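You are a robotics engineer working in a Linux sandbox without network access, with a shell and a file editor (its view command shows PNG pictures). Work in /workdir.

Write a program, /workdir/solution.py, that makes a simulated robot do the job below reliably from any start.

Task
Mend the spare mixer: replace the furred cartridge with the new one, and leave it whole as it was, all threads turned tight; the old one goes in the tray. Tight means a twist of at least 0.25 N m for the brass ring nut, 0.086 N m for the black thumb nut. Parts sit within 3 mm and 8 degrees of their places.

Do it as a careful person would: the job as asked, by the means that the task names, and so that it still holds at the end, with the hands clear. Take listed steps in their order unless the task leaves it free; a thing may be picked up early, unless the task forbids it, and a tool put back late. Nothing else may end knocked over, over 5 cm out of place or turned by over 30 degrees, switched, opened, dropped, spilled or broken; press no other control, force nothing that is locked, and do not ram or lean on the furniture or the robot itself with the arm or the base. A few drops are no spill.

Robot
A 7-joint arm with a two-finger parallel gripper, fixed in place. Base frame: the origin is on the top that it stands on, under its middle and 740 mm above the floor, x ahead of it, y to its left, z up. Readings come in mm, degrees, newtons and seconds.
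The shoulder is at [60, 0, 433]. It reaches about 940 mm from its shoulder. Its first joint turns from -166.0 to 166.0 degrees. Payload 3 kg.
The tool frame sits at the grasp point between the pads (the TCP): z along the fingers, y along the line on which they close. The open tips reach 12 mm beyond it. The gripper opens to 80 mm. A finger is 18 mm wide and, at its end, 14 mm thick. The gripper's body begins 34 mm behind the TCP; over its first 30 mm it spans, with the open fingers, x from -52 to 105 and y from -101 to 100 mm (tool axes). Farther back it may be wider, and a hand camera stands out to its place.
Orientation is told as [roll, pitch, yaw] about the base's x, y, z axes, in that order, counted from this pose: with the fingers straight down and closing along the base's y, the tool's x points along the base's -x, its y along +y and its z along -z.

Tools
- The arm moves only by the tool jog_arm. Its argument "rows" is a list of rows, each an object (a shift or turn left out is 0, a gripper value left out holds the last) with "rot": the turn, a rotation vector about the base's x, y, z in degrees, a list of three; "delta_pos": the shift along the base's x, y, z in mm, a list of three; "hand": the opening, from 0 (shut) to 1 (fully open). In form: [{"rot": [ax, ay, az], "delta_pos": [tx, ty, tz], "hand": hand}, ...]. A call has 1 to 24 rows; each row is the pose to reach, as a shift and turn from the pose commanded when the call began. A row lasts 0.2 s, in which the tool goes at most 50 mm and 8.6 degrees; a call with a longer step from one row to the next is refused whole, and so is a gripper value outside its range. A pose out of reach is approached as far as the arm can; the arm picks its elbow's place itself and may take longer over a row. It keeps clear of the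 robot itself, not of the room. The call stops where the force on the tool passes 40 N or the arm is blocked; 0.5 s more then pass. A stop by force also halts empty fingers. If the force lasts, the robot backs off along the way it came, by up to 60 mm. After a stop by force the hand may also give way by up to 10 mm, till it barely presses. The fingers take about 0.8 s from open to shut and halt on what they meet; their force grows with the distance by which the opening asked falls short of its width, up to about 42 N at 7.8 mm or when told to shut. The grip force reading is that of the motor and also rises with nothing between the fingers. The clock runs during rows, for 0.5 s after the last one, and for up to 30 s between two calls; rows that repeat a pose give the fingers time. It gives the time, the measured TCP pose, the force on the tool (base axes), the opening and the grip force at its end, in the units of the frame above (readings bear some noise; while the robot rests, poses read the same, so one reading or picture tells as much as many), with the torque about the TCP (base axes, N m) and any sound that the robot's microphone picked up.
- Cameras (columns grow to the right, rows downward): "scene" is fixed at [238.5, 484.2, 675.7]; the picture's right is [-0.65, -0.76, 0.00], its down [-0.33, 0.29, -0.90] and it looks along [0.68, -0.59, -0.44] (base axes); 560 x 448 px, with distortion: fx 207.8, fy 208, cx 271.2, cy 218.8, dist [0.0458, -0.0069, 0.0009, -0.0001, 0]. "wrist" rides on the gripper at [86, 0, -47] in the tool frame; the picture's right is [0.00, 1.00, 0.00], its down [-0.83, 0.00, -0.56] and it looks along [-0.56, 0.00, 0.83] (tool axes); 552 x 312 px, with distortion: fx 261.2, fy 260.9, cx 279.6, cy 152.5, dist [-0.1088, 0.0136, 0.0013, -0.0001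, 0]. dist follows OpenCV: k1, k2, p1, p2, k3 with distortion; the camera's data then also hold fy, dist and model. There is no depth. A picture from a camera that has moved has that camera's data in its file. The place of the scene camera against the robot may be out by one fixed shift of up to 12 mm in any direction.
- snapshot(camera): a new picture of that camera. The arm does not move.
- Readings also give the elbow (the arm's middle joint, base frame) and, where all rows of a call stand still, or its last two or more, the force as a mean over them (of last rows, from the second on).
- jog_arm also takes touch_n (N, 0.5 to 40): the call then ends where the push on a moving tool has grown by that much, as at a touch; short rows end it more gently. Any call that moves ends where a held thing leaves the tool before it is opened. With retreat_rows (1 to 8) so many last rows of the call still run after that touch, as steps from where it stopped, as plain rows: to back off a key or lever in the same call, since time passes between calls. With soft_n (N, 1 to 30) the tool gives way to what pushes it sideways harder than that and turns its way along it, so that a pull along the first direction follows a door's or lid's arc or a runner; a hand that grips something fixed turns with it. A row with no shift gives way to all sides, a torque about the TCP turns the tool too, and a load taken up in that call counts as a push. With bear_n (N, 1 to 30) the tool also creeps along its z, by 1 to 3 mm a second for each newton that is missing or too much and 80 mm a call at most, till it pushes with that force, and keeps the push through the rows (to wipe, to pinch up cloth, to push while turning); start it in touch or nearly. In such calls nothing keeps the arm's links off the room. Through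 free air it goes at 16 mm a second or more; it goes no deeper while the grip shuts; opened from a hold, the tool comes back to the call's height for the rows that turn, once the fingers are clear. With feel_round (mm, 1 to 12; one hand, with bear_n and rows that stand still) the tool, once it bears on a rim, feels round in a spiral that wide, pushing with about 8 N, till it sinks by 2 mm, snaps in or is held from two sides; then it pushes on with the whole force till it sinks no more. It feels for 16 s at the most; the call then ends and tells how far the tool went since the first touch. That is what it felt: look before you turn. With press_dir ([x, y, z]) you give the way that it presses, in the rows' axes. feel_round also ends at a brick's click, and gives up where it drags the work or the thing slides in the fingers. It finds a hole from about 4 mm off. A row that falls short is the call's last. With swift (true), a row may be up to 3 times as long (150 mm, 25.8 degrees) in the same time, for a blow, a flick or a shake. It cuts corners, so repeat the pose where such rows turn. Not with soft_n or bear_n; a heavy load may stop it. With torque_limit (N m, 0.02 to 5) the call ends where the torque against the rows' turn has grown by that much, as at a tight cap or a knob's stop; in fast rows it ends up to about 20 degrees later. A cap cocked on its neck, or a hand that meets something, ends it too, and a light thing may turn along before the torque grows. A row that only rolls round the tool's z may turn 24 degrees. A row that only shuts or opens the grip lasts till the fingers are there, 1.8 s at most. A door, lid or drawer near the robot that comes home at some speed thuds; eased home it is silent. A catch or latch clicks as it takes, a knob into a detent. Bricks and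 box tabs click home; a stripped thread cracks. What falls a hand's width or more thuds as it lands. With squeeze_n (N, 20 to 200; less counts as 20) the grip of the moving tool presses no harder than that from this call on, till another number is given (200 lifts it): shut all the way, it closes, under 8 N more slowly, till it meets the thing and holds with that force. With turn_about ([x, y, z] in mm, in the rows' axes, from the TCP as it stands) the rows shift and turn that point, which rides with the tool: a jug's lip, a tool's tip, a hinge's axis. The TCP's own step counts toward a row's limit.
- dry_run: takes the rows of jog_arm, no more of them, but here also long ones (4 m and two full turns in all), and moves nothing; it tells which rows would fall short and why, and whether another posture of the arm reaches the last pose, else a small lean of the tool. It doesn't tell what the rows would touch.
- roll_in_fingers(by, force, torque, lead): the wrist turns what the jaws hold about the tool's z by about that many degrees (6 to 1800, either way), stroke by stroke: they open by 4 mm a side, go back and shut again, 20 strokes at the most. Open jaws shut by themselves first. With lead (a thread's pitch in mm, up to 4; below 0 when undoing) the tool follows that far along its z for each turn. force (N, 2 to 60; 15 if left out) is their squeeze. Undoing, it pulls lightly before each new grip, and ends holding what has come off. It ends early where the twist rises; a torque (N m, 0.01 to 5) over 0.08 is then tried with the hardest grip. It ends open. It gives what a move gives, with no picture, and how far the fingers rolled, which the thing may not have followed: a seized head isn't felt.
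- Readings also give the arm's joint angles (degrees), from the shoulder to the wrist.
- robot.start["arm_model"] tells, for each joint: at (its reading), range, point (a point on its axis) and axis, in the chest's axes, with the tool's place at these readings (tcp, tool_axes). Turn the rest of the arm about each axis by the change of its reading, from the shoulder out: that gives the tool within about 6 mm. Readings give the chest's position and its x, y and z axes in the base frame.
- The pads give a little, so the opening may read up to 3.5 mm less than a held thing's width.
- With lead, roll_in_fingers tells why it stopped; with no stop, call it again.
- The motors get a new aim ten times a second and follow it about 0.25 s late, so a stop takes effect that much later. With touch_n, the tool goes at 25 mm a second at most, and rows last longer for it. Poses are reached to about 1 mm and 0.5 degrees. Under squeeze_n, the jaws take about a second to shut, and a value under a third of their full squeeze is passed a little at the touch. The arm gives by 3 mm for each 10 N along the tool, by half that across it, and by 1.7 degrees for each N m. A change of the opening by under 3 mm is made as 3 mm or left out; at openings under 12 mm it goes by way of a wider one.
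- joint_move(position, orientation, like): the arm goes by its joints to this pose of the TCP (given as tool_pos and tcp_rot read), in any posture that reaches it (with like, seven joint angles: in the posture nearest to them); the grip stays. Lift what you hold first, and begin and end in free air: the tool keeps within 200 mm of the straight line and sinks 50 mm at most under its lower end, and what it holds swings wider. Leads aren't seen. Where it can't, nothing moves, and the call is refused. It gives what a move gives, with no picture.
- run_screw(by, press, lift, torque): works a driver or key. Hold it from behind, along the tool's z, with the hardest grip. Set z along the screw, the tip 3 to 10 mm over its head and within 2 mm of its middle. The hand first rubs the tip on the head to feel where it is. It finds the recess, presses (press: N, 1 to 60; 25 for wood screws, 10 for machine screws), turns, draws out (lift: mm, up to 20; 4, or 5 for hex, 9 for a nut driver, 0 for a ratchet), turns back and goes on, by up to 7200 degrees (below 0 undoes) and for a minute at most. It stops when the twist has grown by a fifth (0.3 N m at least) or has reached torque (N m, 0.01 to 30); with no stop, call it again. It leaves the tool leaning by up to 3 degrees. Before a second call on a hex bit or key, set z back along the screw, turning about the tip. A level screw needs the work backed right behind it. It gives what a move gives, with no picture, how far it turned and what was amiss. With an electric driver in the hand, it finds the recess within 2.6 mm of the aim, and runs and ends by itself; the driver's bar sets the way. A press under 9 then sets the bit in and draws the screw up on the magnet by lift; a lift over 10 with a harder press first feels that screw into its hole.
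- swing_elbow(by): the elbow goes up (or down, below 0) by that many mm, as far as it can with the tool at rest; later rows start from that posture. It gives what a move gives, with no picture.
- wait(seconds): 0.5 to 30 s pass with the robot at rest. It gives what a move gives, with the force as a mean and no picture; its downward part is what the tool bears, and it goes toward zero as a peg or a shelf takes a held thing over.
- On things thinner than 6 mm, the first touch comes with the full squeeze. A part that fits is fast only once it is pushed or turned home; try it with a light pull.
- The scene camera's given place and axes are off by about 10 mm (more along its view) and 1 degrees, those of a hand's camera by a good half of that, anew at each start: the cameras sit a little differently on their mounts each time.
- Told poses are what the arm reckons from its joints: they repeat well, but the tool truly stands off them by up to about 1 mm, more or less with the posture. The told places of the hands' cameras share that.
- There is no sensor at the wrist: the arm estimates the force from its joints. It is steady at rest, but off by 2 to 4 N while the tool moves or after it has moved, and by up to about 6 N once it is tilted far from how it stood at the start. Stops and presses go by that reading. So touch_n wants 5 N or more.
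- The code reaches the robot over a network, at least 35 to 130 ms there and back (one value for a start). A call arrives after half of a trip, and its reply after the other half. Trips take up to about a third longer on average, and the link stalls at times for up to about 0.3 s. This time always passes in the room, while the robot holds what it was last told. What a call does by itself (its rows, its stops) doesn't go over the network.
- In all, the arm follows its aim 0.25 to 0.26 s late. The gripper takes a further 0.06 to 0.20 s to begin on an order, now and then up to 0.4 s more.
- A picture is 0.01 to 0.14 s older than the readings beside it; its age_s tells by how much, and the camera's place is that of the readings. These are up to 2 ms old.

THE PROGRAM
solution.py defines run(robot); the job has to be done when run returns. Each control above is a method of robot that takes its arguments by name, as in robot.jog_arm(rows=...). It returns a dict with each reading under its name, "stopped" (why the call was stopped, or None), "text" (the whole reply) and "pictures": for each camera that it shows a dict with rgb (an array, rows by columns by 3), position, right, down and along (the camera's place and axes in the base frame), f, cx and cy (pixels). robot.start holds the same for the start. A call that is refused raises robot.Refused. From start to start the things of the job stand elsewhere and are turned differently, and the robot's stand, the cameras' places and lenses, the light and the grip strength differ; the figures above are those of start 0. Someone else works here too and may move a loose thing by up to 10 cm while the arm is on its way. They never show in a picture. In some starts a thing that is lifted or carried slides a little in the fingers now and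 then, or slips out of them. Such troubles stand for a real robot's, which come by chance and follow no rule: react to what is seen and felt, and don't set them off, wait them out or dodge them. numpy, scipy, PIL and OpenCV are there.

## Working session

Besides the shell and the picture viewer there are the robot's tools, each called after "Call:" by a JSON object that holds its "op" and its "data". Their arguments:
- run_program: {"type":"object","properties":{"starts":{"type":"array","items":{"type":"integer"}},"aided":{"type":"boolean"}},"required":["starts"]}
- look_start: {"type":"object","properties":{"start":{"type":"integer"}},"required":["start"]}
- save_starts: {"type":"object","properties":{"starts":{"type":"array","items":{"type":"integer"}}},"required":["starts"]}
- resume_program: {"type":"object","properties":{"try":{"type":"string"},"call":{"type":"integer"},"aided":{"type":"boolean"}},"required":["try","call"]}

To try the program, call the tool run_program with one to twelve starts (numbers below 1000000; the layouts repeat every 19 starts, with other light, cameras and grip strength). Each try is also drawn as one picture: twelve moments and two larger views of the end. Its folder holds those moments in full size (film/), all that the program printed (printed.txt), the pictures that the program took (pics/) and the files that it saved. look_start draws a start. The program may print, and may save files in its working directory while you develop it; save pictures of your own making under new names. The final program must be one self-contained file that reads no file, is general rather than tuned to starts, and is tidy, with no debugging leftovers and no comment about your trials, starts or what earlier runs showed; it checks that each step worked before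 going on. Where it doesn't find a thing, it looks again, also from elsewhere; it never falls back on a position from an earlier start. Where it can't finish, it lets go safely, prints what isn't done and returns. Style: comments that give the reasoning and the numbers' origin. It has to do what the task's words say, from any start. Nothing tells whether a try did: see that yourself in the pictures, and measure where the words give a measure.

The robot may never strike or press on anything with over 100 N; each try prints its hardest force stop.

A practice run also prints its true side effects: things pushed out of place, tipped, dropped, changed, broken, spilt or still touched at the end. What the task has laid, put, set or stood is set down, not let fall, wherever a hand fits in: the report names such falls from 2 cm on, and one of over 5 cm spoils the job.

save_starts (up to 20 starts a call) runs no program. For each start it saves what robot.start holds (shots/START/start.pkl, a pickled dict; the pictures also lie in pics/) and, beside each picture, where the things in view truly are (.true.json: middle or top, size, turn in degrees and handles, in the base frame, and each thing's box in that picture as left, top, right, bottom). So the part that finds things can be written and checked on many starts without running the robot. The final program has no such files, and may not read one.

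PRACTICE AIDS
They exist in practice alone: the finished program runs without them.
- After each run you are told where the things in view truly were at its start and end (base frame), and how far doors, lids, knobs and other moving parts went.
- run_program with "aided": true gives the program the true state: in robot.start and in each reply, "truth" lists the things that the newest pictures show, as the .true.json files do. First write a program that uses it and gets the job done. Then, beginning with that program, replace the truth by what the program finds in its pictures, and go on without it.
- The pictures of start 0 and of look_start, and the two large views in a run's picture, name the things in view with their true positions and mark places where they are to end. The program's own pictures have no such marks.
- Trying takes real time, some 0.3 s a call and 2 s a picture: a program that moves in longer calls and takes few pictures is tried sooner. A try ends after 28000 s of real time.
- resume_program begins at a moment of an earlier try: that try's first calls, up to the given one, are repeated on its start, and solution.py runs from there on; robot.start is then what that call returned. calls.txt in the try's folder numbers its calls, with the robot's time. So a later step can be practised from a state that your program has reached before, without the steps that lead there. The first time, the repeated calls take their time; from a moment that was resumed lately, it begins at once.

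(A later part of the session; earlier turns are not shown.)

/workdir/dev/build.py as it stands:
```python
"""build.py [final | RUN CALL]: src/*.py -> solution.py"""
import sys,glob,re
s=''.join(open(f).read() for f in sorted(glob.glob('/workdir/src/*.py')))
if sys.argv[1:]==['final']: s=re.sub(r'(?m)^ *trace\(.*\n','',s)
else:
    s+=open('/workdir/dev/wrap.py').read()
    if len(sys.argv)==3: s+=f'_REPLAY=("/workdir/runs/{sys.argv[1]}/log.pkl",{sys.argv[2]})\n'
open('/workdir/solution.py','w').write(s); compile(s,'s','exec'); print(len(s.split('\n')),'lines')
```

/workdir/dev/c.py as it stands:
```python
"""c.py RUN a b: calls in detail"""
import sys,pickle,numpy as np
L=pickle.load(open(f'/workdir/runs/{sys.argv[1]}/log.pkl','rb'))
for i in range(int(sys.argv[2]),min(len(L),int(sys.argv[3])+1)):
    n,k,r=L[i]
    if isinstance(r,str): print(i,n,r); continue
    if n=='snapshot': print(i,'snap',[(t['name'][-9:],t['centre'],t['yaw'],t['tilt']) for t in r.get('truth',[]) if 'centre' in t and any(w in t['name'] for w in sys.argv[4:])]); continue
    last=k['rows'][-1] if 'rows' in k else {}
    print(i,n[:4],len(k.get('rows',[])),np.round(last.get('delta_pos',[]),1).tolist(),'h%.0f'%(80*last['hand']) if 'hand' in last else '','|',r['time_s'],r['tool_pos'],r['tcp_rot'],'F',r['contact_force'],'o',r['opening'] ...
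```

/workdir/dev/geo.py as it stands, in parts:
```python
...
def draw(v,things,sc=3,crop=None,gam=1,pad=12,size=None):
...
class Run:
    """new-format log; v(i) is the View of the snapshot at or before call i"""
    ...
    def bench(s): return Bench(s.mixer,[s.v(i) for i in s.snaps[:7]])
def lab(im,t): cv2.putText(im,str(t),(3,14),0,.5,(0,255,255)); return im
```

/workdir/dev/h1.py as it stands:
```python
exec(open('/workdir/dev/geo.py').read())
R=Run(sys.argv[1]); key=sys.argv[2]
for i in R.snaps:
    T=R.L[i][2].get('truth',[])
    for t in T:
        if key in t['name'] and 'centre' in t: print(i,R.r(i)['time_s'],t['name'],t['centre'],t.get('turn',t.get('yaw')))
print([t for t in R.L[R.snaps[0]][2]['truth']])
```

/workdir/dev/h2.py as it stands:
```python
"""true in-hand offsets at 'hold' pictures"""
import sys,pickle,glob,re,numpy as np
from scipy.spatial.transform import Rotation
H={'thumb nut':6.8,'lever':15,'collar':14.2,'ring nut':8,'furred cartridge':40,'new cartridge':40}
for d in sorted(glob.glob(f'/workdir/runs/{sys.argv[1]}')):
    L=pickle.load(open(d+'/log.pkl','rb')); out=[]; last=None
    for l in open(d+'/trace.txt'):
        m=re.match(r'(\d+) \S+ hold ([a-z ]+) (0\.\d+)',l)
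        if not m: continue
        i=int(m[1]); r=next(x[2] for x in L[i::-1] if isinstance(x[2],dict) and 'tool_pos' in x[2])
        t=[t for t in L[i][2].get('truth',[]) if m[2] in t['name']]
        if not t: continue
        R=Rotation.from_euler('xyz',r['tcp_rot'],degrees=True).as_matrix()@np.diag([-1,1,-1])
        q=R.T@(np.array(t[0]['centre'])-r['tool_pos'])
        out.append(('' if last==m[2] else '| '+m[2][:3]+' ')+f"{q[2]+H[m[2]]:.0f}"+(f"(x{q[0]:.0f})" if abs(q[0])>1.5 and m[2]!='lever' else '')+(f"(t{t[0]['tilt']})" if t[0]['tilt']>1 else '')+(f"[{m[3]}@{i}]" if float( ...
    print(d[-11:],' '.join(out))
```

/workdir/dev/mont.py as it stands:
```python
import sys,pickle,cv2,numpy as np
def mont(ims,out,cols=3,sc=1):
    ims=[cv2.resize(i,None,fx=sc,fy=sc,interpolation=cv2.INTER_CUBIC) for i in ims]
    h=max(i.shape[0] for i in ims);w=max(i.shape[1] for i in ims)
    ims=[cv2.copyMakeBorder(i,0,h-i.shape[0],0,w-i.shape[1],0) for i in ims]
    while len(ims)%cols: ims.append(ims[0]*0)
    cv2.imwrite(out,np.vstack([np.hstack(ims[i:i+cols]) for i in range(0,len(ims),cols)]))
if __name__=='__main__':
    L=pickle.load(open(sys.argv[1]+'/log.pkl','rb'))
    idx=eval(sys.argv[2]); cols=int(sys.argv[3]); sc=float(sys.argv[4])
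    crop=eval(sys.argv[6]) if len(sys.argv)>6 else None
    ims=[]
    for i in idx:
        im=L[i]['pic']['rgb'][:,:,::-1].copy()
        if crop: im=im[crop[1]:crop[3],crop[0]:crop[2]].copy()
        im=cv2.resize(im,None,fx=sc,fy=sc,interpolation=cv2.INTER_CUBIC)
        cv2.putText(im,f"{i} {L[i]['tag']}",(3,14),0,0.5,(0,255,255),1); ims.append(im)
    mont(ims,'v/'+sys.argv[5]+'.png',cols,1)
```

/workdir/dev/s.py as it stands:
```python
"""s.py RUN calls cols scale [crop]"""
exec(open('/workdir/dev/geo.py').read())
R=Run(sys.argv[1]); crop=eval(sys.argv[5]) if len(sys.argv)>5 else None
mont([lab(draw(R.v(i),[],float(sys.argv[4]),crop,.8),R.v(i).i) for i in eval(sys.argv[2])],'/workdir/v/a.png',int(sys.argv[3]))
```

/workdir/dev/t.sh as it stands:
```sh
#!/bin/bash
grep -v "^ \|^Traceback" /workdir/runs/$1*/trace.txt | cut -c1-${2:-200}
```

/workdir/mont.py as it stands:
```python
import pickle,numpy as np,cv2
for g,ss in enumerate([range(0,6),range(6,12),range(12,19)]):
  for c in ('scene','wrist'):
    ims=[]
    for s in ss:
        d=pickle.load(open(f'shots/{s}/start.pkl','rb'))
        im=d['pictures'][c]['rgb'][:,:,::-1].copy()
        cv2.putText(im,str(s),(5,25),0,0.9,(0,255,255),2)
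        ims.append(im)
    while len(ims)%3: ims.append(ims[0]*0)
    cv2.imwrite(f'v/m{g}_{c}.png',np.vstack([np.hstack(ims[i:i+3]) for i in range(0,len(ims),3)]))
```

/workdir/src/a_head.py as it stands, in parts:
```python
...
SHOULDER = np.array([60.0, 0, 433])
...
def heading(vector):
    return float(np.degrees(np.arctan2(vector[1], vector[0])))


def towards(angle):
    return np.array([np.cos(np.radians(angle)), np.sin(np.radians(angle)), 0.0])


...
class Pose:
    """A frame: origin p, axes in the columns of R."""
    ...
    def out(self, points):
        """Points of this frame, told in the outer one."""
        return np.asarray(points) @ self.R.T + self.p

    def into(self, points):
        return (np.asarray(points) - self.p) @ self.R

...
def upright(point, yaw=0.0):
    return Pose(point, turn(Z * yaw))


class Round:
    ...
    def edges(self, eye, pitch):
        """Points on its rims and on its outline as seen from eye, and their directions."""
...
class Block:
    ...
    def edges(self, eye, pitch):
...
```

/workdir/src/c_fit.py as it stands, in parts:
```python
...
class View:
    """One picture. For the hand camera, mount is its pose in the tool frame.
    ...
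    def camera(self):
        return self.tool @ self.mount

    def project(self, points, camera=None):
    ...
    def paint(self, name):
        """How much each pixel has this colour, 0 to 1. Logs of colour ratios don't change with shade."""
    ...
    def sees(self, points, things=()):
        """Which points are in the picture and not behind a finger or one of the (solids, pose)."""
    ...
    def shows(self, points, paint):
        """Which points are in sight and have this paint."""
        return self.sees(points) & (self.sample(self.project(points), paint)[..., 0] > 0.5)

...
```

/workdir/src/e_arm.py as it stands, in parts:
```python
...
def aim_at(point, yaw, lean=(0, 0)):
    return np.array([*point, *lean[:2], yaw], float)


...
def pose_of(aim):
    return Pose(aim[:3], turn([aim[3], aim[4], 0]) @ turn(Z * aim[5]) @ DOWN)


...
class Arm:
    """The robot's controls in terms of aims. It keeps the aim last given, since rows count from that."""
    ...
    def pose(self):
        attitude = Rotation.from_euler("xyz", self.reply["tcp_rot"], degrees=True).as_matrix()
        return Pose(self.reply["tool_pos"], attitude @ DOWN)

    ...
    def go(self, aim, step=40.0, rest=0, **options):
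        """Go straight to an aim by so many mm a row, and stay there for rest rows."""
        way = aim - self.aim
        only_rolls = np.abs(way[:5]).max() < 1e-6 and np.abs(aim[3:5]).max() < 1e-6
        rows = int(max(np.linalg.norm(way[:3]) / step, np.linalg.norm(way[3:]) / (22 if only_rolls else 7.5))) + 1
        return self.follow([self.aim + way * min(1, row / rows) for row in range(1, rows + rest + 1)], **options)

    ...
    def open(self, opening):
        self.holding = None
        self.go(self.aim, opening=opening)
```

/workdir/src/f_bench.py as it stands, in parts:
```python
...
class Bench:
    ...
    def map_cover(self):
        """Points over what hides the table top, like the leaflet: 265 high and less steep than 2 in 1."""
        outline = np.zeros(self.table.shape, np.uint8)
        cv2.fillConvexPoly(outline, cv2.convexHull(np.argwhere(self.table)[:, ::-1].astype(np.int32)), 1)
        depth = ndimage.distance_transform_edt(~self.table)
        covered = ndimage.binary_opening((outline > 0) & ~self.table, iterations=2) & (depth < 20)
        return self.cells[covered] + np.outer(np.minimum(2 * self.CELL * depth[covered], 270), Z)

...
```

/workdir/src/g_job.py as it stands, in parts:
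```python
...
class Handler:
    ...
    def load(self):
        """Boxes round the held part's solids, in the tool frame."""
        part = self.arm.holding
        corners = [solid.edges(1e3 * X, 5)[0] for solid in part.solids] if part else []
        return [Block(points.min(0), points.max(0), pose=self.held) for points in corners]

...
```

```bash
cd /workdir && python dev/c.py 015_start42 384 393 new; python - <<'E'
import pickle
L=pickle.load(open('/workdir/runs/015_start42/log.pkl','rb'))
print(L[389][2]['text']); print(L[388][2]['joint angles'])
E
python dev/s.py 015_start42 "[384,392,329,365]" 2 1.1
```

```text
384 snap [('cartridge', [301.0, 268.0, 50.0], 0.0, 0)]
385 jog_ 1 [0.4, 0.1, -10.0] h24 | 562.4 [300.1, 268.0, 101.7] [0.2, -0.1, 89.9] F [-0.2, 0.6, 1.1] o 24.1 0.1  
386 jog_ 2 [-0.3, 0.2, 0.3]  | 563.4 [300.0, 268.0, 102.1] [-0.2, 0.1, 90.3] F [-1.1, 0.3, 1.1] o 24.1 0.0  
387 jog_ 8 [0.0, 0.0, -30.0]  | 565.6 [299.5, 267.9, 72.3] [-0.2, 0.1, 90.3] F [1.4, 0.4, 0.0] o 24.1 0.1  
388 jog_ 2 [0.0, 0.0, 0.0] h0 | 567.0 [299.4, 267.8, 72.2] [-0.2, 0.1, 90.3] F [1.2, 0.5, 0.1] o 8.6 32.2  
389 jog_ 4 [0.0, 0.0, 30.0]  | 568.8 [299.5, 268.4, 102.9] [-0.2, 0.1, 90.3] F [-0.6, 0.0, -0.8] o 8.6 0.1  row 4: the force on the tool passed i
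390 jog_ 3 [0.0, 0.0, 104.1]  | 570.8 [299.5, 268.8, 206.3] [-0.2, 0.1, 90.3] F [1.0, 0.3, 0.5] o 10.1 0.1  
391 jog_ 12 [-59.5, 101.8, 0.0]  | 574.5 [240.7, 370.1, 206.2] [0.1, -0.2, 180.0] F [0.7, 0.5, -0.4] o 10.1 0.1  
392 snap [('cartridge', [307.0, 269.0, 50.0], 0.0, 0)]
393 jog_ 2 [1.4, 0.0, -14.5]  | 575.8 [241.4, 370.2, 191.6] [0.2, -0.3, 180.0] F [0.8, -0.2, -0.8] o 10.1 0.1  
time_s: 568.8
tool_pos: [299.5, 268.4, 102.9]
tcp_rot: [-0.2, 0.1, 90.3]
contact_force: [-0.6, 0.0, -0.8]
ft_torque: [0.0, -0.07, -0.05]
opening: 8.6
grip_force: 0.1
joint angles: [51.5, 22.1, -0.2, 158.6, 12.0, -0.8, -51.0]
elbow: [182.0, 153.0, 694.9]
joints allow a turn about the tool's z of: [220.0, -220.0]
chest position: [-0.0, -0.0, 432.8]
chest axes: [[1.0, 0.0, 0.0], [0.0, 1.0, 0.0], [0.0, 0.0, 1.0]]
stops so far: 1, the hardest at 40 N
stopped in row 4: the force on the tool passed its limit at 40 N (the readings are from after the stop); the commanded pose is now the measured one
[49.2, 29.1, 1.9, 156.1, 12.1, -5.4, -51.5]
```

View /workdir/v/a.png

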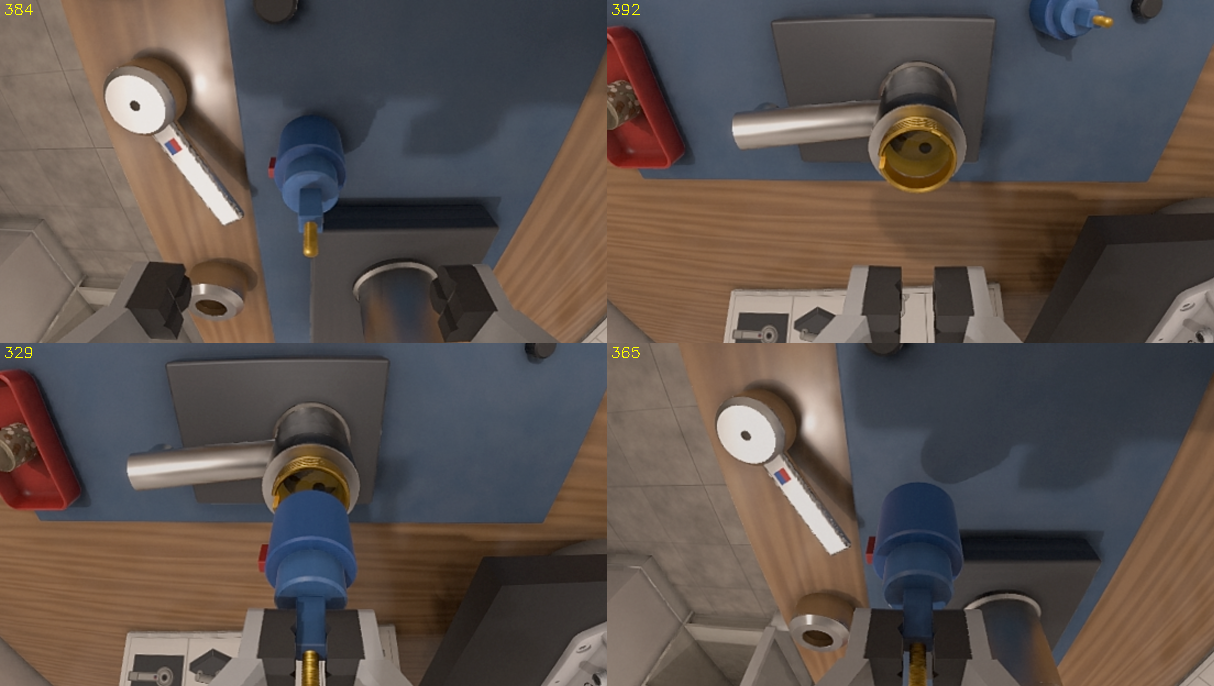

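```bash
cd /workdir
dev/t.sh 015_start43 125 | grep -v " felt \|sight\|examine\|confirm\| pick \| held \| put \| down " | awk '$1>=255 && $1<=335'; dev/t.sh 015_start43 125 | tail -16 | head -13; echo; dev/t.sh 015_start44 150 | tail -13;  dev/t.sh 015_start44 150 | grep "examine new" | head -3
```

```text
264 376s grip new cartridge 8.80 [0.63 -0.44 -0.10 -0.04 0.45 0.24]
268 379s hold new cartridge 0.76 was [0.40 -0.05 44.1] d [0.49 0.22 -1.22] [0.04 -1.51 -0.12]
273 386s lower new cartridge (0 0) 110.08 (-1.50 1.00 1.70) None [-0.03 0.29 0.00 -0.10 -0.30 0.08]
274 388s press 15.08 168.70 (-3.60 -1.40 16.30) None None
275 389s press 12.18 166.10 (-3.30 -2.10 17.10) None None
276 390s press 9.58 165.80 (-4.60 -4.00 21.60) None None
283 400s seated new cartridge (0.36 0.58 0.73 0.72 0.44 0.42 0.28 0.24 0.28) 0.76 [0.65 0.98 8.98] 0.19 1.69
283 400s SETBACK the new cartridge doesn't sit right
285 402s seated new cartridge (0.36 0.43 0.74 0.72 0.46 0.41 0.25 0.23 0.28) 0.77 [0.82 1.00 9.0] 0.17 1.98
293 412s grip new cartridge 8.80 [-0.39 -0.11 0.36 0.32 -0.39 0.21]
294 412s hold new cartridge 0.69 was [-0.06 0.13 44.5] d [1.40 0.00 -0.10] [-0.06 1.18 0.02]
297 417s hold new cartridge 0.85 was [-0.06 0.13 44.5] d [1.60 -0.16 -2.18] [0.26 -2.01 0.01]
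300 422s hold new cartridge 0.78 was [-0.06 0.13 44.5] d [0.60 0.26 -1.04] [-0.64 -1.99 0.13]
317 441s grip new cartridge 8.80 [-0.30 0.21 0.10 0.00 -0.00 0.05]
322 449s hold new cartridge 0.68 was [0.18 -0.01 44.3] d [1.37 -0.00 1.09] [-0.02 0.45 0.01]
324 453s lower new cartridge (0 0) 111.97 (0.40 1.20 0.10) stopped in row 10: the force on the tool changed by as much as was
329 458s lower new cartridge (0 0) 112.36 (4.00 -1.80 -0.20) stopped in row 3: the force on the tool changed by as much as wa
334 464s lower new cartridge (0.70 0) 111.97 (0.20 -1.00 0.30) stopped in row 4: the force on the tool changed by as much as 
469 640s down new cartridge [0.15 -0.10 3.33 -0.30 0.30 -0.12] 0.40 [310.3 259.5 10.0]
473 644s confirm new cartridge 0.77 0.98 [-0.11 0.17 -0.00] -0.85
473 644s pick new cartridge [310.2 259.7 72.0 -0.00 0.00 89.1]
476 646s confirm new cartridge 0.71 0.99 [0.21 -0.25 -0.00] -1.08
478 647s confirm new cartridge 0.77 0.98 [-0.16 0.13 -0.00] 1.49
484 655s grip new cartridge 8.80 [-0.18 -0.33 0.30 0.20 0.40 -0.05]
489 662s hold new cartridge 0.83 was [-0.21 0.11 44.5] d [1.20 -0.39 -2.08] [-0.08 -1.61 0.16]
489 662s held [0.12 -0.34 61.0]
491 666s lower new cartridge (0 0) 111.23 (0.70 -1.00 1.10) stopped in row 10: the force on the tool changed by as much as wa
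492 668s press 16.23 168.60 (-2.20 -1.90 13.80) None None
493 669s press 12.63 166.20 (-2.70 -3.80 16.50) None None
494 670s press 10.23 166.00 (-3.20 -5.40 20.50) None None
500 677s seated new cartridge (0.40 0.42 0.74 0.74 0.48 0.44 0.41 0.31 0.29) 0.76 [0.57 1.26 8.40] 0.47 1.24

197 295s sight tray ((0.79 [331.9 744.3 9.8] 0.80) (0.71 [341.3 743.9 9.4] 2.80))
197 295s examine tray 2 0.70 ([339.2 744.4 8.55] 7.22 89.32)
203 303s grip furred cartridge 9.00 [-0.00 -0.23 -0.40 0.00 -0.10 -0.01]
203 303s felt 180.10 0.02 [0.42 0.16 -0.00] q3 3.20 9.00
204 303s hold furred cartridge 0.74 was [-0.11 -0.18 43.7] d [-0.04 0.02 -0.17] [0.30 -0.25 0.01]
207 307s hold furred cartridge 0.81 was [-0.11 -0.18 43.7] d [-0.54 -0.09 -0.06] [0.46 -0.87 0.17]
207 307s put furred cartridge [326.9 732.5 75.6 -0.00 -0.00 90.1] 3.39
210 311s confirm tray 0.60 0.79 [-0.98 0.67 -0.00] 1.45
211 311s hold furred cartridge 0.74 was [-0.11 -0.18 43.7] d [-0.75 0.01 0.16] [0.36 -1.25 0.00]
216 319s down furred cartridge [-0.06 0.14 0.27 -0.00 0.10 0.29] 2.70 [326.9 732.7 14.0]
220 323s confirm furred cartridge 0.77 0.66 [0.34 -0.33 -0.00] 1.65
220 323s TROUBLE the hand can't get at the new cartridge
222 326s END cpu 16.57
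21 30s examine new cartridge 1 0.66 ([342.8 636.6 10.6] 0.66 27.00)
24 36s examine new cartridge 2 0.66 ([342.6 635.9 8.59] 0.28 27.00)
41 59s examine new cartridge 1 0.68 ([323.0 624.4 24.4] 88.37 26.15)
```

```bash
cd /workdir && dev/t.sh 015_start44 170 | head -24 | tail -19; python dev/c.py 015_start44 26 38 new; python dev/c.py 015_start43 268 283 new; python dev/s.py 015_start43 "[268,283,500]" 3 2 "(170,0,390,260)"
```

```text
24 36s sight new cartridge ((0.61 [342.7 635.9 9.2] 0.47) (0.31 [343.7 630.3 9.7] 0.53))
24 36s examine new cartridge 2 0.66 ([342.6 635.9 8.59] 0.28 27.00)
24 36s pick new cartridge [342.6 635.9 72.0 -11.3 22.3 207.0]
27 42s confirm new cartridge 0.63 0.90 [0.62 -0.05 0.00] 0.00
29 43s confirm new cartridge 0.59 0.90 [0.32 0.34 -0.00] -0.06
34 50s grip new cartridge 0.00 [0.10 -0.22 -0.60 -0.03 -0.01 0.33]
36 52s SETBACK the fingers missed the new cartridge
41 59s sight new cartridge ((0.61 [323.5 624.8 26.1] 89.47) (0.54 [324.3 627.9 28.3] 89.47))
41 59s examine new cartridge 1 0.68 ([323.0 624.4 24.4] 88.37 26.15)
45 66s sight new cartridge ((0.66 [323.2 627.7 25.8] 89.48) (0.58 [323.8 625.5 24.9] 89.77))
45 66s examine new cartridge 2 0.68 ([324.0 626.8 27.2] 88.73 26.63)
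54 84s grip thumb nut 17.30 [0.15 -0.12 0.10 -0.17 0.15 0.09]
54 84s felt -15.60 -0.08 [-0.02 -0.07 -0.00] q3 0.50 17.30
55 84s hold thumb nut 0.67 was [0.17 0.03 7.30] d [0.12 -0.04 -0.71] [0.03 -0.36 -0.00]
56 88s felt 224.70 0.26 [0.20 -0.14 -0.00] q3 44.70 16.90
60 93s felt -15.50 0.20 [0.30 -0.03 -0.00] q3 2.50 17.30
61 96s felt 224.40 0.34 [0.35 -0.05 -0.00] q3 44.80 17.30
65 103s felt -15.80 0.21 [0.39 -0.01 -0.00] q3 2.30 16.60
66 106s felt 224.50 0.26 [0.39 -0.00 -0.00] q3 45.00 16.60
26 jog_ 2 [0.0, 0.0, -58.2] h80 | 42.0 [362.9, 646.9, 122.2] [-0.1, -25.0, -153.1] F [0.7, -1.4, 1.7] o 79.9 0.2  
27 snap [('cartridge', [345.0, 637.0, 50.0], 27.0, 0)]
28 jog_ 1 [-5.0, -2.9, -13.6] h80 | 43.0 [358.3, 643.4, 108.1] [-0.1, -25.0, -153.1] F [-0.6, -0.6, 3.5] o 79.9 0.0  
29 snap [('cartridge', [345.0, 637.0, 50.0], 27.0, 0)]
30 jog_ 1 [-3.4, -1.6, -9.1] h24 | 44.5 [355.2, 642.1, 98.8] [0.0, -25.0, -153.2] F [0.1, -0.6, 3.2] o 24.8 0.0  
31 jog_ 2 [-0.4, -0.1, 0.4]  | 45.5 [354.5, 642.1, 99.9] [-0.1, -25.0, -153.2] F [0.6, -2.8, 1.5] o 24.8 0.0  
32 jog_ 2 [0.3, -0.1, -0.7]  | 46.5 [354.6, 641.8, 98.8] [-0.1, -25.0, -152.7] F [-0.2, -1.9, 2.0] o 24.8 0.0  
33 jog_ 8 [-11.3, -5.8, -27.2]  | 48.7 [343.6, 636.2, 71.7] [-0.1, -25.0, -152.7] F [0.9, -3.1, 5.8] o 24.8 0.3  
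34 jog_ 2 [0.0, 0.0, 0.0] h0 | 49.9 [343.6, 636.0, 71.4] [-0.1, -25.0, -152.7] F [0.8, -1.5, 3.2] o 0.0 24.2  
35 jog_ 1 [0.0, 0.0, 0.0] h24 | 51.1 [343.6, 636.0, 71.4] [-0.1, -25.0, -152.7] F [0.7, -1.6, 3.4] o 24.1 0.0  
36 jog_ 2 [0.0, 0.0, 40.0]  | 52.1 [343.6, 635.1, 110.6] [0.0, -25.1, -152.7] F [-0.8, -0.8, 2.1] o 24.1 0.1  
37 jog_ 7 [0.0, 0.0, 103.0]  | 54.1 [343.1, 635.8, 214.2] [0.0, -25.0, -152.6] F [0.8, -1.7, 3.0] o 24.1 0.2  
38 jog_ 1 [0.0, 0.0, 0.0] h80 | 55.5 [343.1, 636.0, 214.3] [0.0, -25.0, -152.6] F [0.8, -1.6, 3.3] o 79.9 0.1  
268 snap [('cartridge', [341.0, 421.0, 184.0], 90.0, 0)]
269 jog_ 3 [0.1, 0.0, -17.4]  | 380.7 [341.3, 419.8, 189.0] [-0.1, 0.2, 0.2] F [1.0, -0.9, -0.4] o 8.8 41.3  
270 jog_ 2 [-0.8, 0.5, 0.3]  | 381.7 [340.3, 420.9, 188.9] [-0.1, 0.2, 0.2] F [0.1, -0.3, -0.1] o 8.8 40.9  
271 jog_ 2 [0.2, -0.6, 0.4]  | 382.7 [340.2, 419.9, 189.6] [0.4, 0.1, 0.2] F [-0.6, 0.6, -0.1] o 8.8 41.0  
272 jog_ 2 [0.3, 0.4, -0.3]  | 383.7 [341.0, 420.1, 189.1] [-0.2, -0.3, 0.2] F [0.3, 0.0, 0.7] o 8.8 41.4  
273 jog_ 10 [0.0, 0.0, -18.8]  | 386.3 [340.5, 420.6, 171.6] [-0.1, -0.3, 0.2] F [-1.5, 1.0, 1.7] o 8.8 41.1  
274 jog_ 5 [0.0, 0.0, -8.5]  | 387.9 [340.8, 421.0, 168.7] [-0.1, -0.2, 0.2] F [-3.6, -1.4, 16.3] o 8.8 41.1  
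275 jog_ 2 [0.0, 0.0, -2.9]  | 388.9 [341.1, 421.1, 166.1] [-0.1, -0.2, 0.2] F [-3.3, -2.1, 17.1] o 8.8 40.8  
276 jog_ 2 [0.0, 0.0, -2.6]  | 390.0 [341.2, 421.2, 165.8] [-0.1, -0.2, 0.2] F [-4.6, -4.0, 21.6] o 8.8 40.2  
277 jog_ 1 [0.0, 0.0, 9.3]  | 390.8 [341.1, 421.1, 165.8] [-0.1, -0.2, 0.2] F [0.2, 3.5, 0.4] o 8.8 41.0  
278 jog_ 1 [0.0, 0.0, 0.0] h25 | 392.0 [340.9, 419.9, 165.8] [-0.1, -0.2, 0.2] F [0.0, -0.2, 0.3] o 24.8 0.1  
279 jog_ 4 [0.0, 0.0, 49.2]  | 393.4 [340.7, 419.8, 215.2] [-0.1, -0.2, 0.2] F [0.9, 0.0, -1.3] o 24.8 0.0  
280 jog_ 1 [0.0, 0.0, 0.0] h80 | 394.8 [340.8, 419.9, 215.1] [-0.1, -0.2, 0.2] F [1.0, 0.0, -1.2] o 79.6 0.1  
281 jog_ 19 [-0.3, -0.0, 0.0] h80 | 399.2 [340.7, 420.0, 215.3] [-0.1, 0.0, 135.1] F [0.9, 0.0, -0.8] o 79.6 0.0  
282 join 0 []  | 400.5 [340.1, 420.4, 215.4] [-0.2, 0.0, 134.9] F [0.1, 0.7, 0.9] o 79.6 0.1  
283 snap [('cartridge', [340.0, 422.0, 144.0], 90.0, 0)]
```

View /workdir/v/a.png

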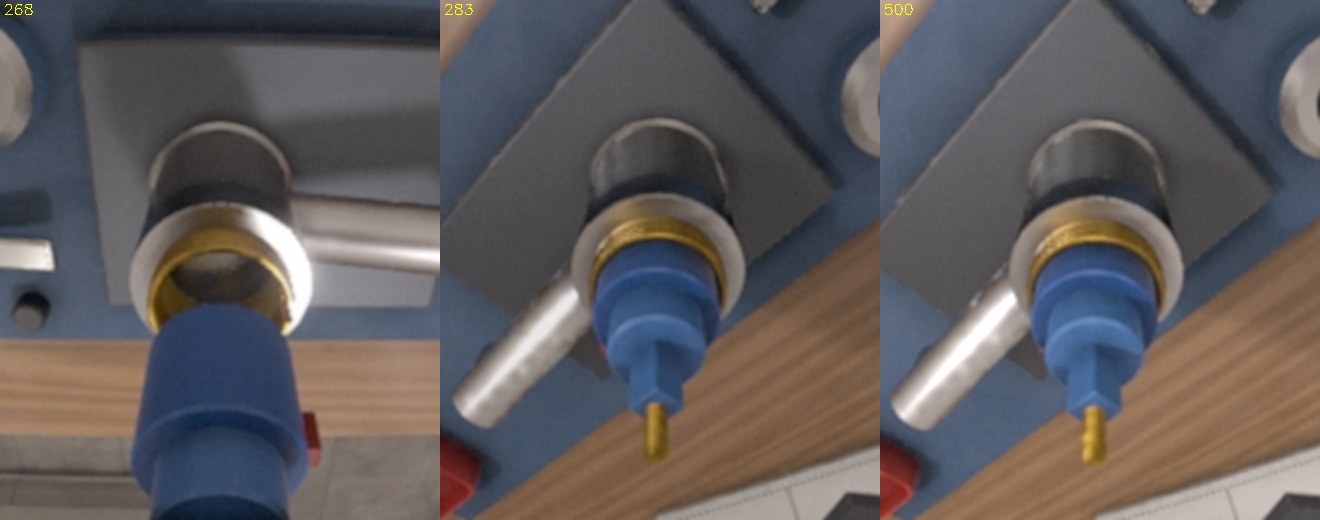

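```bash
cd /workdir
dev/t.sh 015_start41 150 | grep " lever" | tail -14; python dev/h1.py 015_start41 lever | head -n -1 | tail -12 | head -4; dev/t.sh 015_start48 130 | grep "ring\|thumb" | grep -v "sight\|held\|pick" | awk '$1>240' | head -40
```

```text
83 129s put lever [320.6 209.8 23.9 -0.00 0.00 90.1] 12.53
86 132s hold lever 0.92 was [-0.24 0.30 3.10] d [0.54 -0.48 -1.94] [0.22 -0.82 0.00]
91 139s down lever [0.16 -0.20 0.65 0.40 -0.20 -0.40] 1.40 [320.5 209.9 10.0]
95 142s confirm lever 0.88 0.69 [0.41 -0.85 0.00] 0.22
315 471s pick lever [320.9 209.0 24.0 -0.00 0.00 89.8]
318 476s confirm lever 0.04 0.00 [-1.84 -0.28 -0.00] 0.75
318 476s SETBACK the lever isn't where it was
323 483s sight lever ((0.78 [259.4 198.9 32.5] 175.14) (0.77 [258.0 199.8 8.47] 0.10))
323 483s examine lever 1 0.76 ([259.3 199.3 31.9] 175.65 101.08)
326 490s sight lever ((0.77 [258.4 198.3 9.6] 0.12) (0.71 [257.8 193.9 32.9] 175.03))
329 498s sight lever ((0.79 [258.4 199.6 9.7] 0.06) (0.79 [257.7 199.4 9.0] 0.09))
332 506s sight lever ((0.83 [256.8 197.5 9.6] 0.24) (0.79 [257.2 197.3 9.5] 0.09))
335 514s sight lever ((0.66 [258.6 198.7 9.3] 0.09) (0.66 [53.3 671.1 22.9] 175.00))
335 514s TROUBLE the lever is nowhere to be seen
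247 351.0 chrome tap lever [321.0, 243.0, 25.0] 90.0
286 432.5 chrome tap lever [321.0, 243.0, 25.0] 90.0
289 437.5 chrome tap lever [321.0, 243.0, 25.0] 90.0
291 438.5 chrome tap lever [321.0, 243.0, 25.0] 90.0
243 352s hold ring nut 0.60 was [-0.10 0.00 12.8] d [2.91 -0.05 -0.21] [-0.57 -0.02 0.00]
249 364s lower ring nut (0 0) 125.33 (3.40 0.00 0.40) stopped in row 5: the force on the tool changed by as much as was asked; the
251 366s lower ring nut (0 0) 125.73 (3.30 -0.70 -0.40) stopped in row 5: the force on the tool changed by as much as was asked; t
255 370s lower ring nut (0.70 0) 125.71 (0.30 1.90 0.60) stopped in row 4: the force on the tool changed by as much as was asked; 
260 376s lower ring nut (-0.70 0) 125.72 (1.60 1.80 1.20) stopped in row 4: the force on the tool changed by as much as was asked;
263 379s lower ring nut (0 0.70) 125.32 (0.30 1.70 1.60) stopped in row 4: the force on the tool changed by as much as was asked; 
267 383s lower ring nut (0 -0.70) 125.32 (0.40 1.60 1.10) stopped in row 3: the force on the tool changed by as much as was asked;
272 389s lower ring nut (1.40 0) 125.72 (-3.30 -0.70 0.60) stopped in row 5: the force on the tool changed by as much as was asked
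277 394s lower ring nut (-1.40 0) 126.24 (3.40 1.50 1.30) stopped in row 5: the force on the tool changed by as much as was asked;
278 396s SETBACK the ring nut doesn't go on
278 396s put ring nut [484.6 2.98 21.4 -0.00 0.00 45.4] 22.00
281 403s hold ring nut 0.89 was [2.89 -0.08 13.2] d [2.04 0.14 2.09] [0.34 1.98 -0.01]
286 410s down ring nut [-0.11 0.42 3.39 0.00 -0.28 -0.09] -0.40 [482.6 1.29 0.00]
294 420s examine ring nut 1 0.84 ([483.3 0.36 -3.73] 1.72 0.02)
297 426s examine ring nut 2 0.74 ([482.1 0.66 -1.36] 2.08 0.01)
300 430s confirm ring nut 0.88 0.77 [-0.47 -0.32 0.00] -0.00
302 431s confirm ring nut 0.89 0.81 [0.27 0.14 0.00] -0.00
307 438s grip ring nut 46.30 [0.16 -0.18 1.00 0.07 0.07 0.11]
311 446s hold ring nut 0.88 was [-0.02 0.01 14.0] d [0.36 -0.13 1.22] [-1.44 1.32 0.01]
317 457s lower ring nut (0 0) 122.20 (0.30 1.70 2.10) stopped in row 5: the force on the tool changed by as much as was asked; the
350 526s seated ring nut (0.89 0.89 0.51 0.48 0.41 0.38 0.36 0.28 0.28) 0.51 [-0.33 -0.22 0.34] 0.26 -0.00
404 601s confirm thumb nut 0.27 0.67 [-2.00 2.10 0.00] -0.00
404 601s SETBACK the thumb nut isn't where it was
408 606s examine thumb nut 1 0.82 ([407.4 101.4 10.7] 0.61 0.00)
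411 611s examine thumb nut 2 0.74 ([407.5 101.8 10.7] 1.27 -0.00)
414 615s confirm thumb nut 0.97 0.65 [0.27 0.22 0.00] -0.00
416 616s confirm thumb nut 0.97 0.63 [0.78 0.51 -0.00] -0.00
422 624s grip thumb nut 16.90 [0.61 -0.04 -0.50 -0.14 -0.43 0.01]
427 633s hold thumb nut 0.99 was [0.42 -0.04 6.70] d [0.81 0.17 -0.85] [0.15 -2.01 0.01]
429 636s lower thumb nut (0 0) 169.77 (0.40 1.10 0.50) stopped in row 5: the force on the tool changed by as much as was asked; th
463 703s seated thumb nut (0.93 0.57 0.45 0.46 0.37 0.29 0.28 0.47 0.46) 0.92 [-0.48 0.19 0.01] 0.20 0.00
```

```bash
cd /workdir && cat src/a_head.py src/b_models.py src/c_fit.py src/e_arm.py > solution.py && cat >> solution.py <<'E'
import pickle
def run(robot):
    arm=Arm(robot); cam=View(robot.start['pictures']['scene']).camera; out=[]
    h=heading(cam.R[:,2]); p=cam.out([0,0,330])
    for yaw,lean in ((0,26),(90,26),(180,26),(180,60),(90,60),(0,60),(0,95)):
        aim=aim_at(p,h+yaw,lean*towards(h+90)); aim[:3]+=pose_of(aim).R[:,2]*70
        try: arm.go(aim,rest=2,opening=80 if yaw else 20)
        except Setback as e: print(e)
        out.append((robot.snapshot(camera='scene')['pictures']['scene'],arm.pose.p,arm.pose.R,arm.opening))
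    pickle.dump(out,open('hand.pkl','wb'))
E
```

```text
(no output)
```

Call:
{"op": "run_program", "data": {"starts": [38], "aided": true}}

```text
start 38: the program ran to its end; ended at 22 s after 14 calls; force stops 0; side effects: none; picture: runs/016_start38/film.png
truly, at the start (base frame, mm): new cartridge middle [655.0, 203.0, 40.0], turned 30.0 degrees; chrome tap lever middle [490.0, 222.0, 161.0], turned 45.0 degrees; chrome collar middle [467.0, 198.0, 127.0], turned 45.0 degrees; black thumb nut middle [467.0, 198.0, 174.0], turned 45.0 degrees; tray top [661.0, 393.0, 14.0], turned 45.0 degrees
truly, at the end (base frame, mm): chrome tap lever middle [490.0, 222.0, 161.0], turned 45.0 degrees; black thumb nut middle [467.0, 198.0, 174.0], turned 45.0 degrees; tray top [661.0, 393.0, 14.0], turned 45.0 degrees
a pose was out of the arm's reach
a pose was out of the arm's reach
```

```bash
cd /workdir && python dev/build.py && cat > dev/h3.py <<'E'
exec(open('/workdir/dev/geo.py').read())
O=pickle.load(open('/workdir/runs/016_start38/hand.pkl','rb')); ims=[]
B=eval(sys.argv[1])
for k in eval(sys.argv[2]):
    pic,p,R,o=O[k]
    v=View(pic); T=Pose(p,R); c=v.project(T.out([10,0,-90])).astype(int); crop=(c[0]-105,c[1]-105,c[0]+105,c[1]+95); sc=float(sys.argv[3])
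    im=draw(v,[],sc,crop,.8)
    for b in B:
        for q in (v.project(T.out(b.edges(T.into(v.camera.p),3)[0]))-crop[:2]+.5)*sc: cv2.circle(im,(int(q[0]),int(q[1])),0,(0,255,0),-1)
    ims.append(im)
mont(ims,'/workdir/v/a.png',int(sys.argv[4]))
E
python dev/h3.py "HAND[:1]" "[0,1,2,3,4,6]" 2 3
```

```text
1489 lines
```

View /workdir/v/a.png

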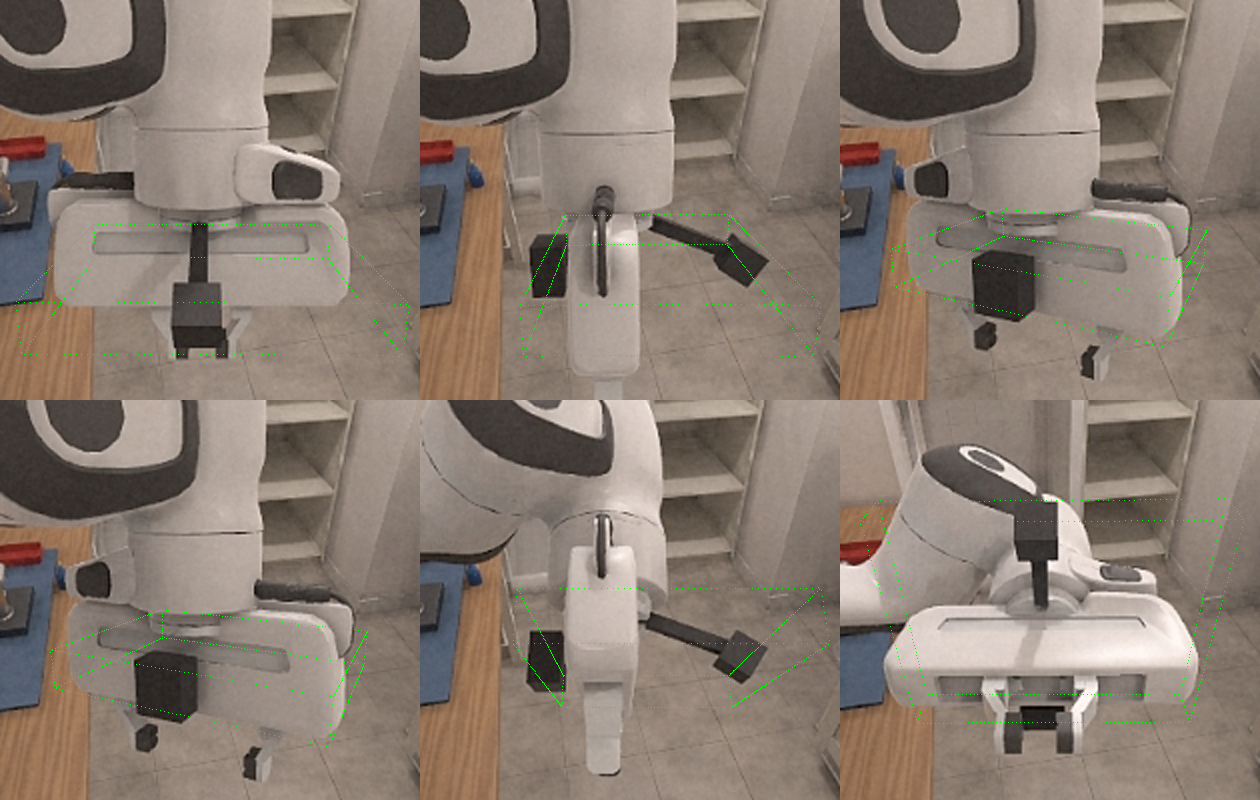

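```bash
cd /workdir && python dev/h3.py "[Block((-22,-103,-105),(22,103,-34)),Block((-53,-25,-95),(-22,25,-44)),Block((22,-22,-100),(106,22,-36)),Block((-46,-103,-145),(46,103,-100))]" "[0,1,2]" 2 3
```

```text
(no output)
```

View /workdir/v/a.png

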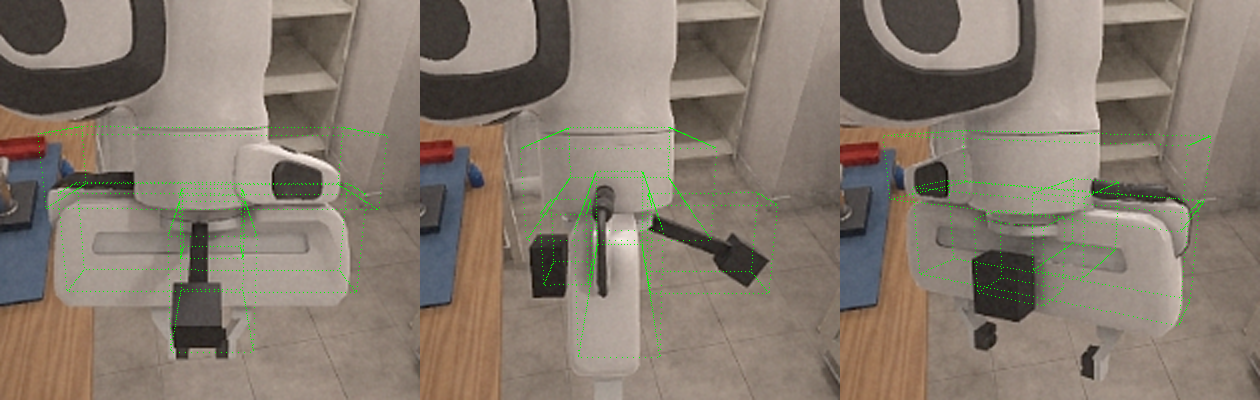

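```bash
cd /workdir
cat > dev/h4.py <<'E'
exec(open('/workdir/dev/geo.py').read())
ims=[]
for d in sorted(glob.glob('/workdir/runs/'+sys.argv[1])):
    R=Run(d.split('/')[-1]); B=R.bench(); V=[R.v(i) for i in R.snaps[:7]]
    seen=np.any([v.sees(B.cells) for v in V],0); top=np.any([v.shows(B.cells,v.paint('wood')+v.paint('blue')) for v in V],0)
    im=np.zeros((*seen.shape,3),'u1'); im[seen]=60; im[B.table]=(0,120,0); im[B.table&top]=(150,200,200)
    im=cv2.resize(im,None,fx=2.5,fy=2.5,interpolation=0); px=lambda p:tuple(((R.mixer.into(p)[:2]+605)/4).astype(int).tolist())
    for p in B.map_cover(): cv2.circle(im,px(p),0,(0,0,int(min(255,100+p[2]))),-1)
    for v in V:
        t=v.T.get('tap leaflet')
        if t:
            P=upright(t['centre'],t['yaw']); c=[px(P.out([a*t['size'][0]/2,b*t['size'][1]/2,0])) for a,b in((1,1),(1,-1),(-1,-1),(-1,1))]; cv2.polylines(im,[np.array(c)],1,(255,0,255)); break
    cv2.circle(im,px(SHOULDER),4,(255,0,0),-1); cv2.circle(im,px(R.mixer.p),3,(255,0,0),-1); ims.append(lab(im[::-1].copy(),d[-2:]))
mont(ims,'/workdir/v/a.png',4)
E
python dev/h4.py '015*'
```

```text
(no output)
```

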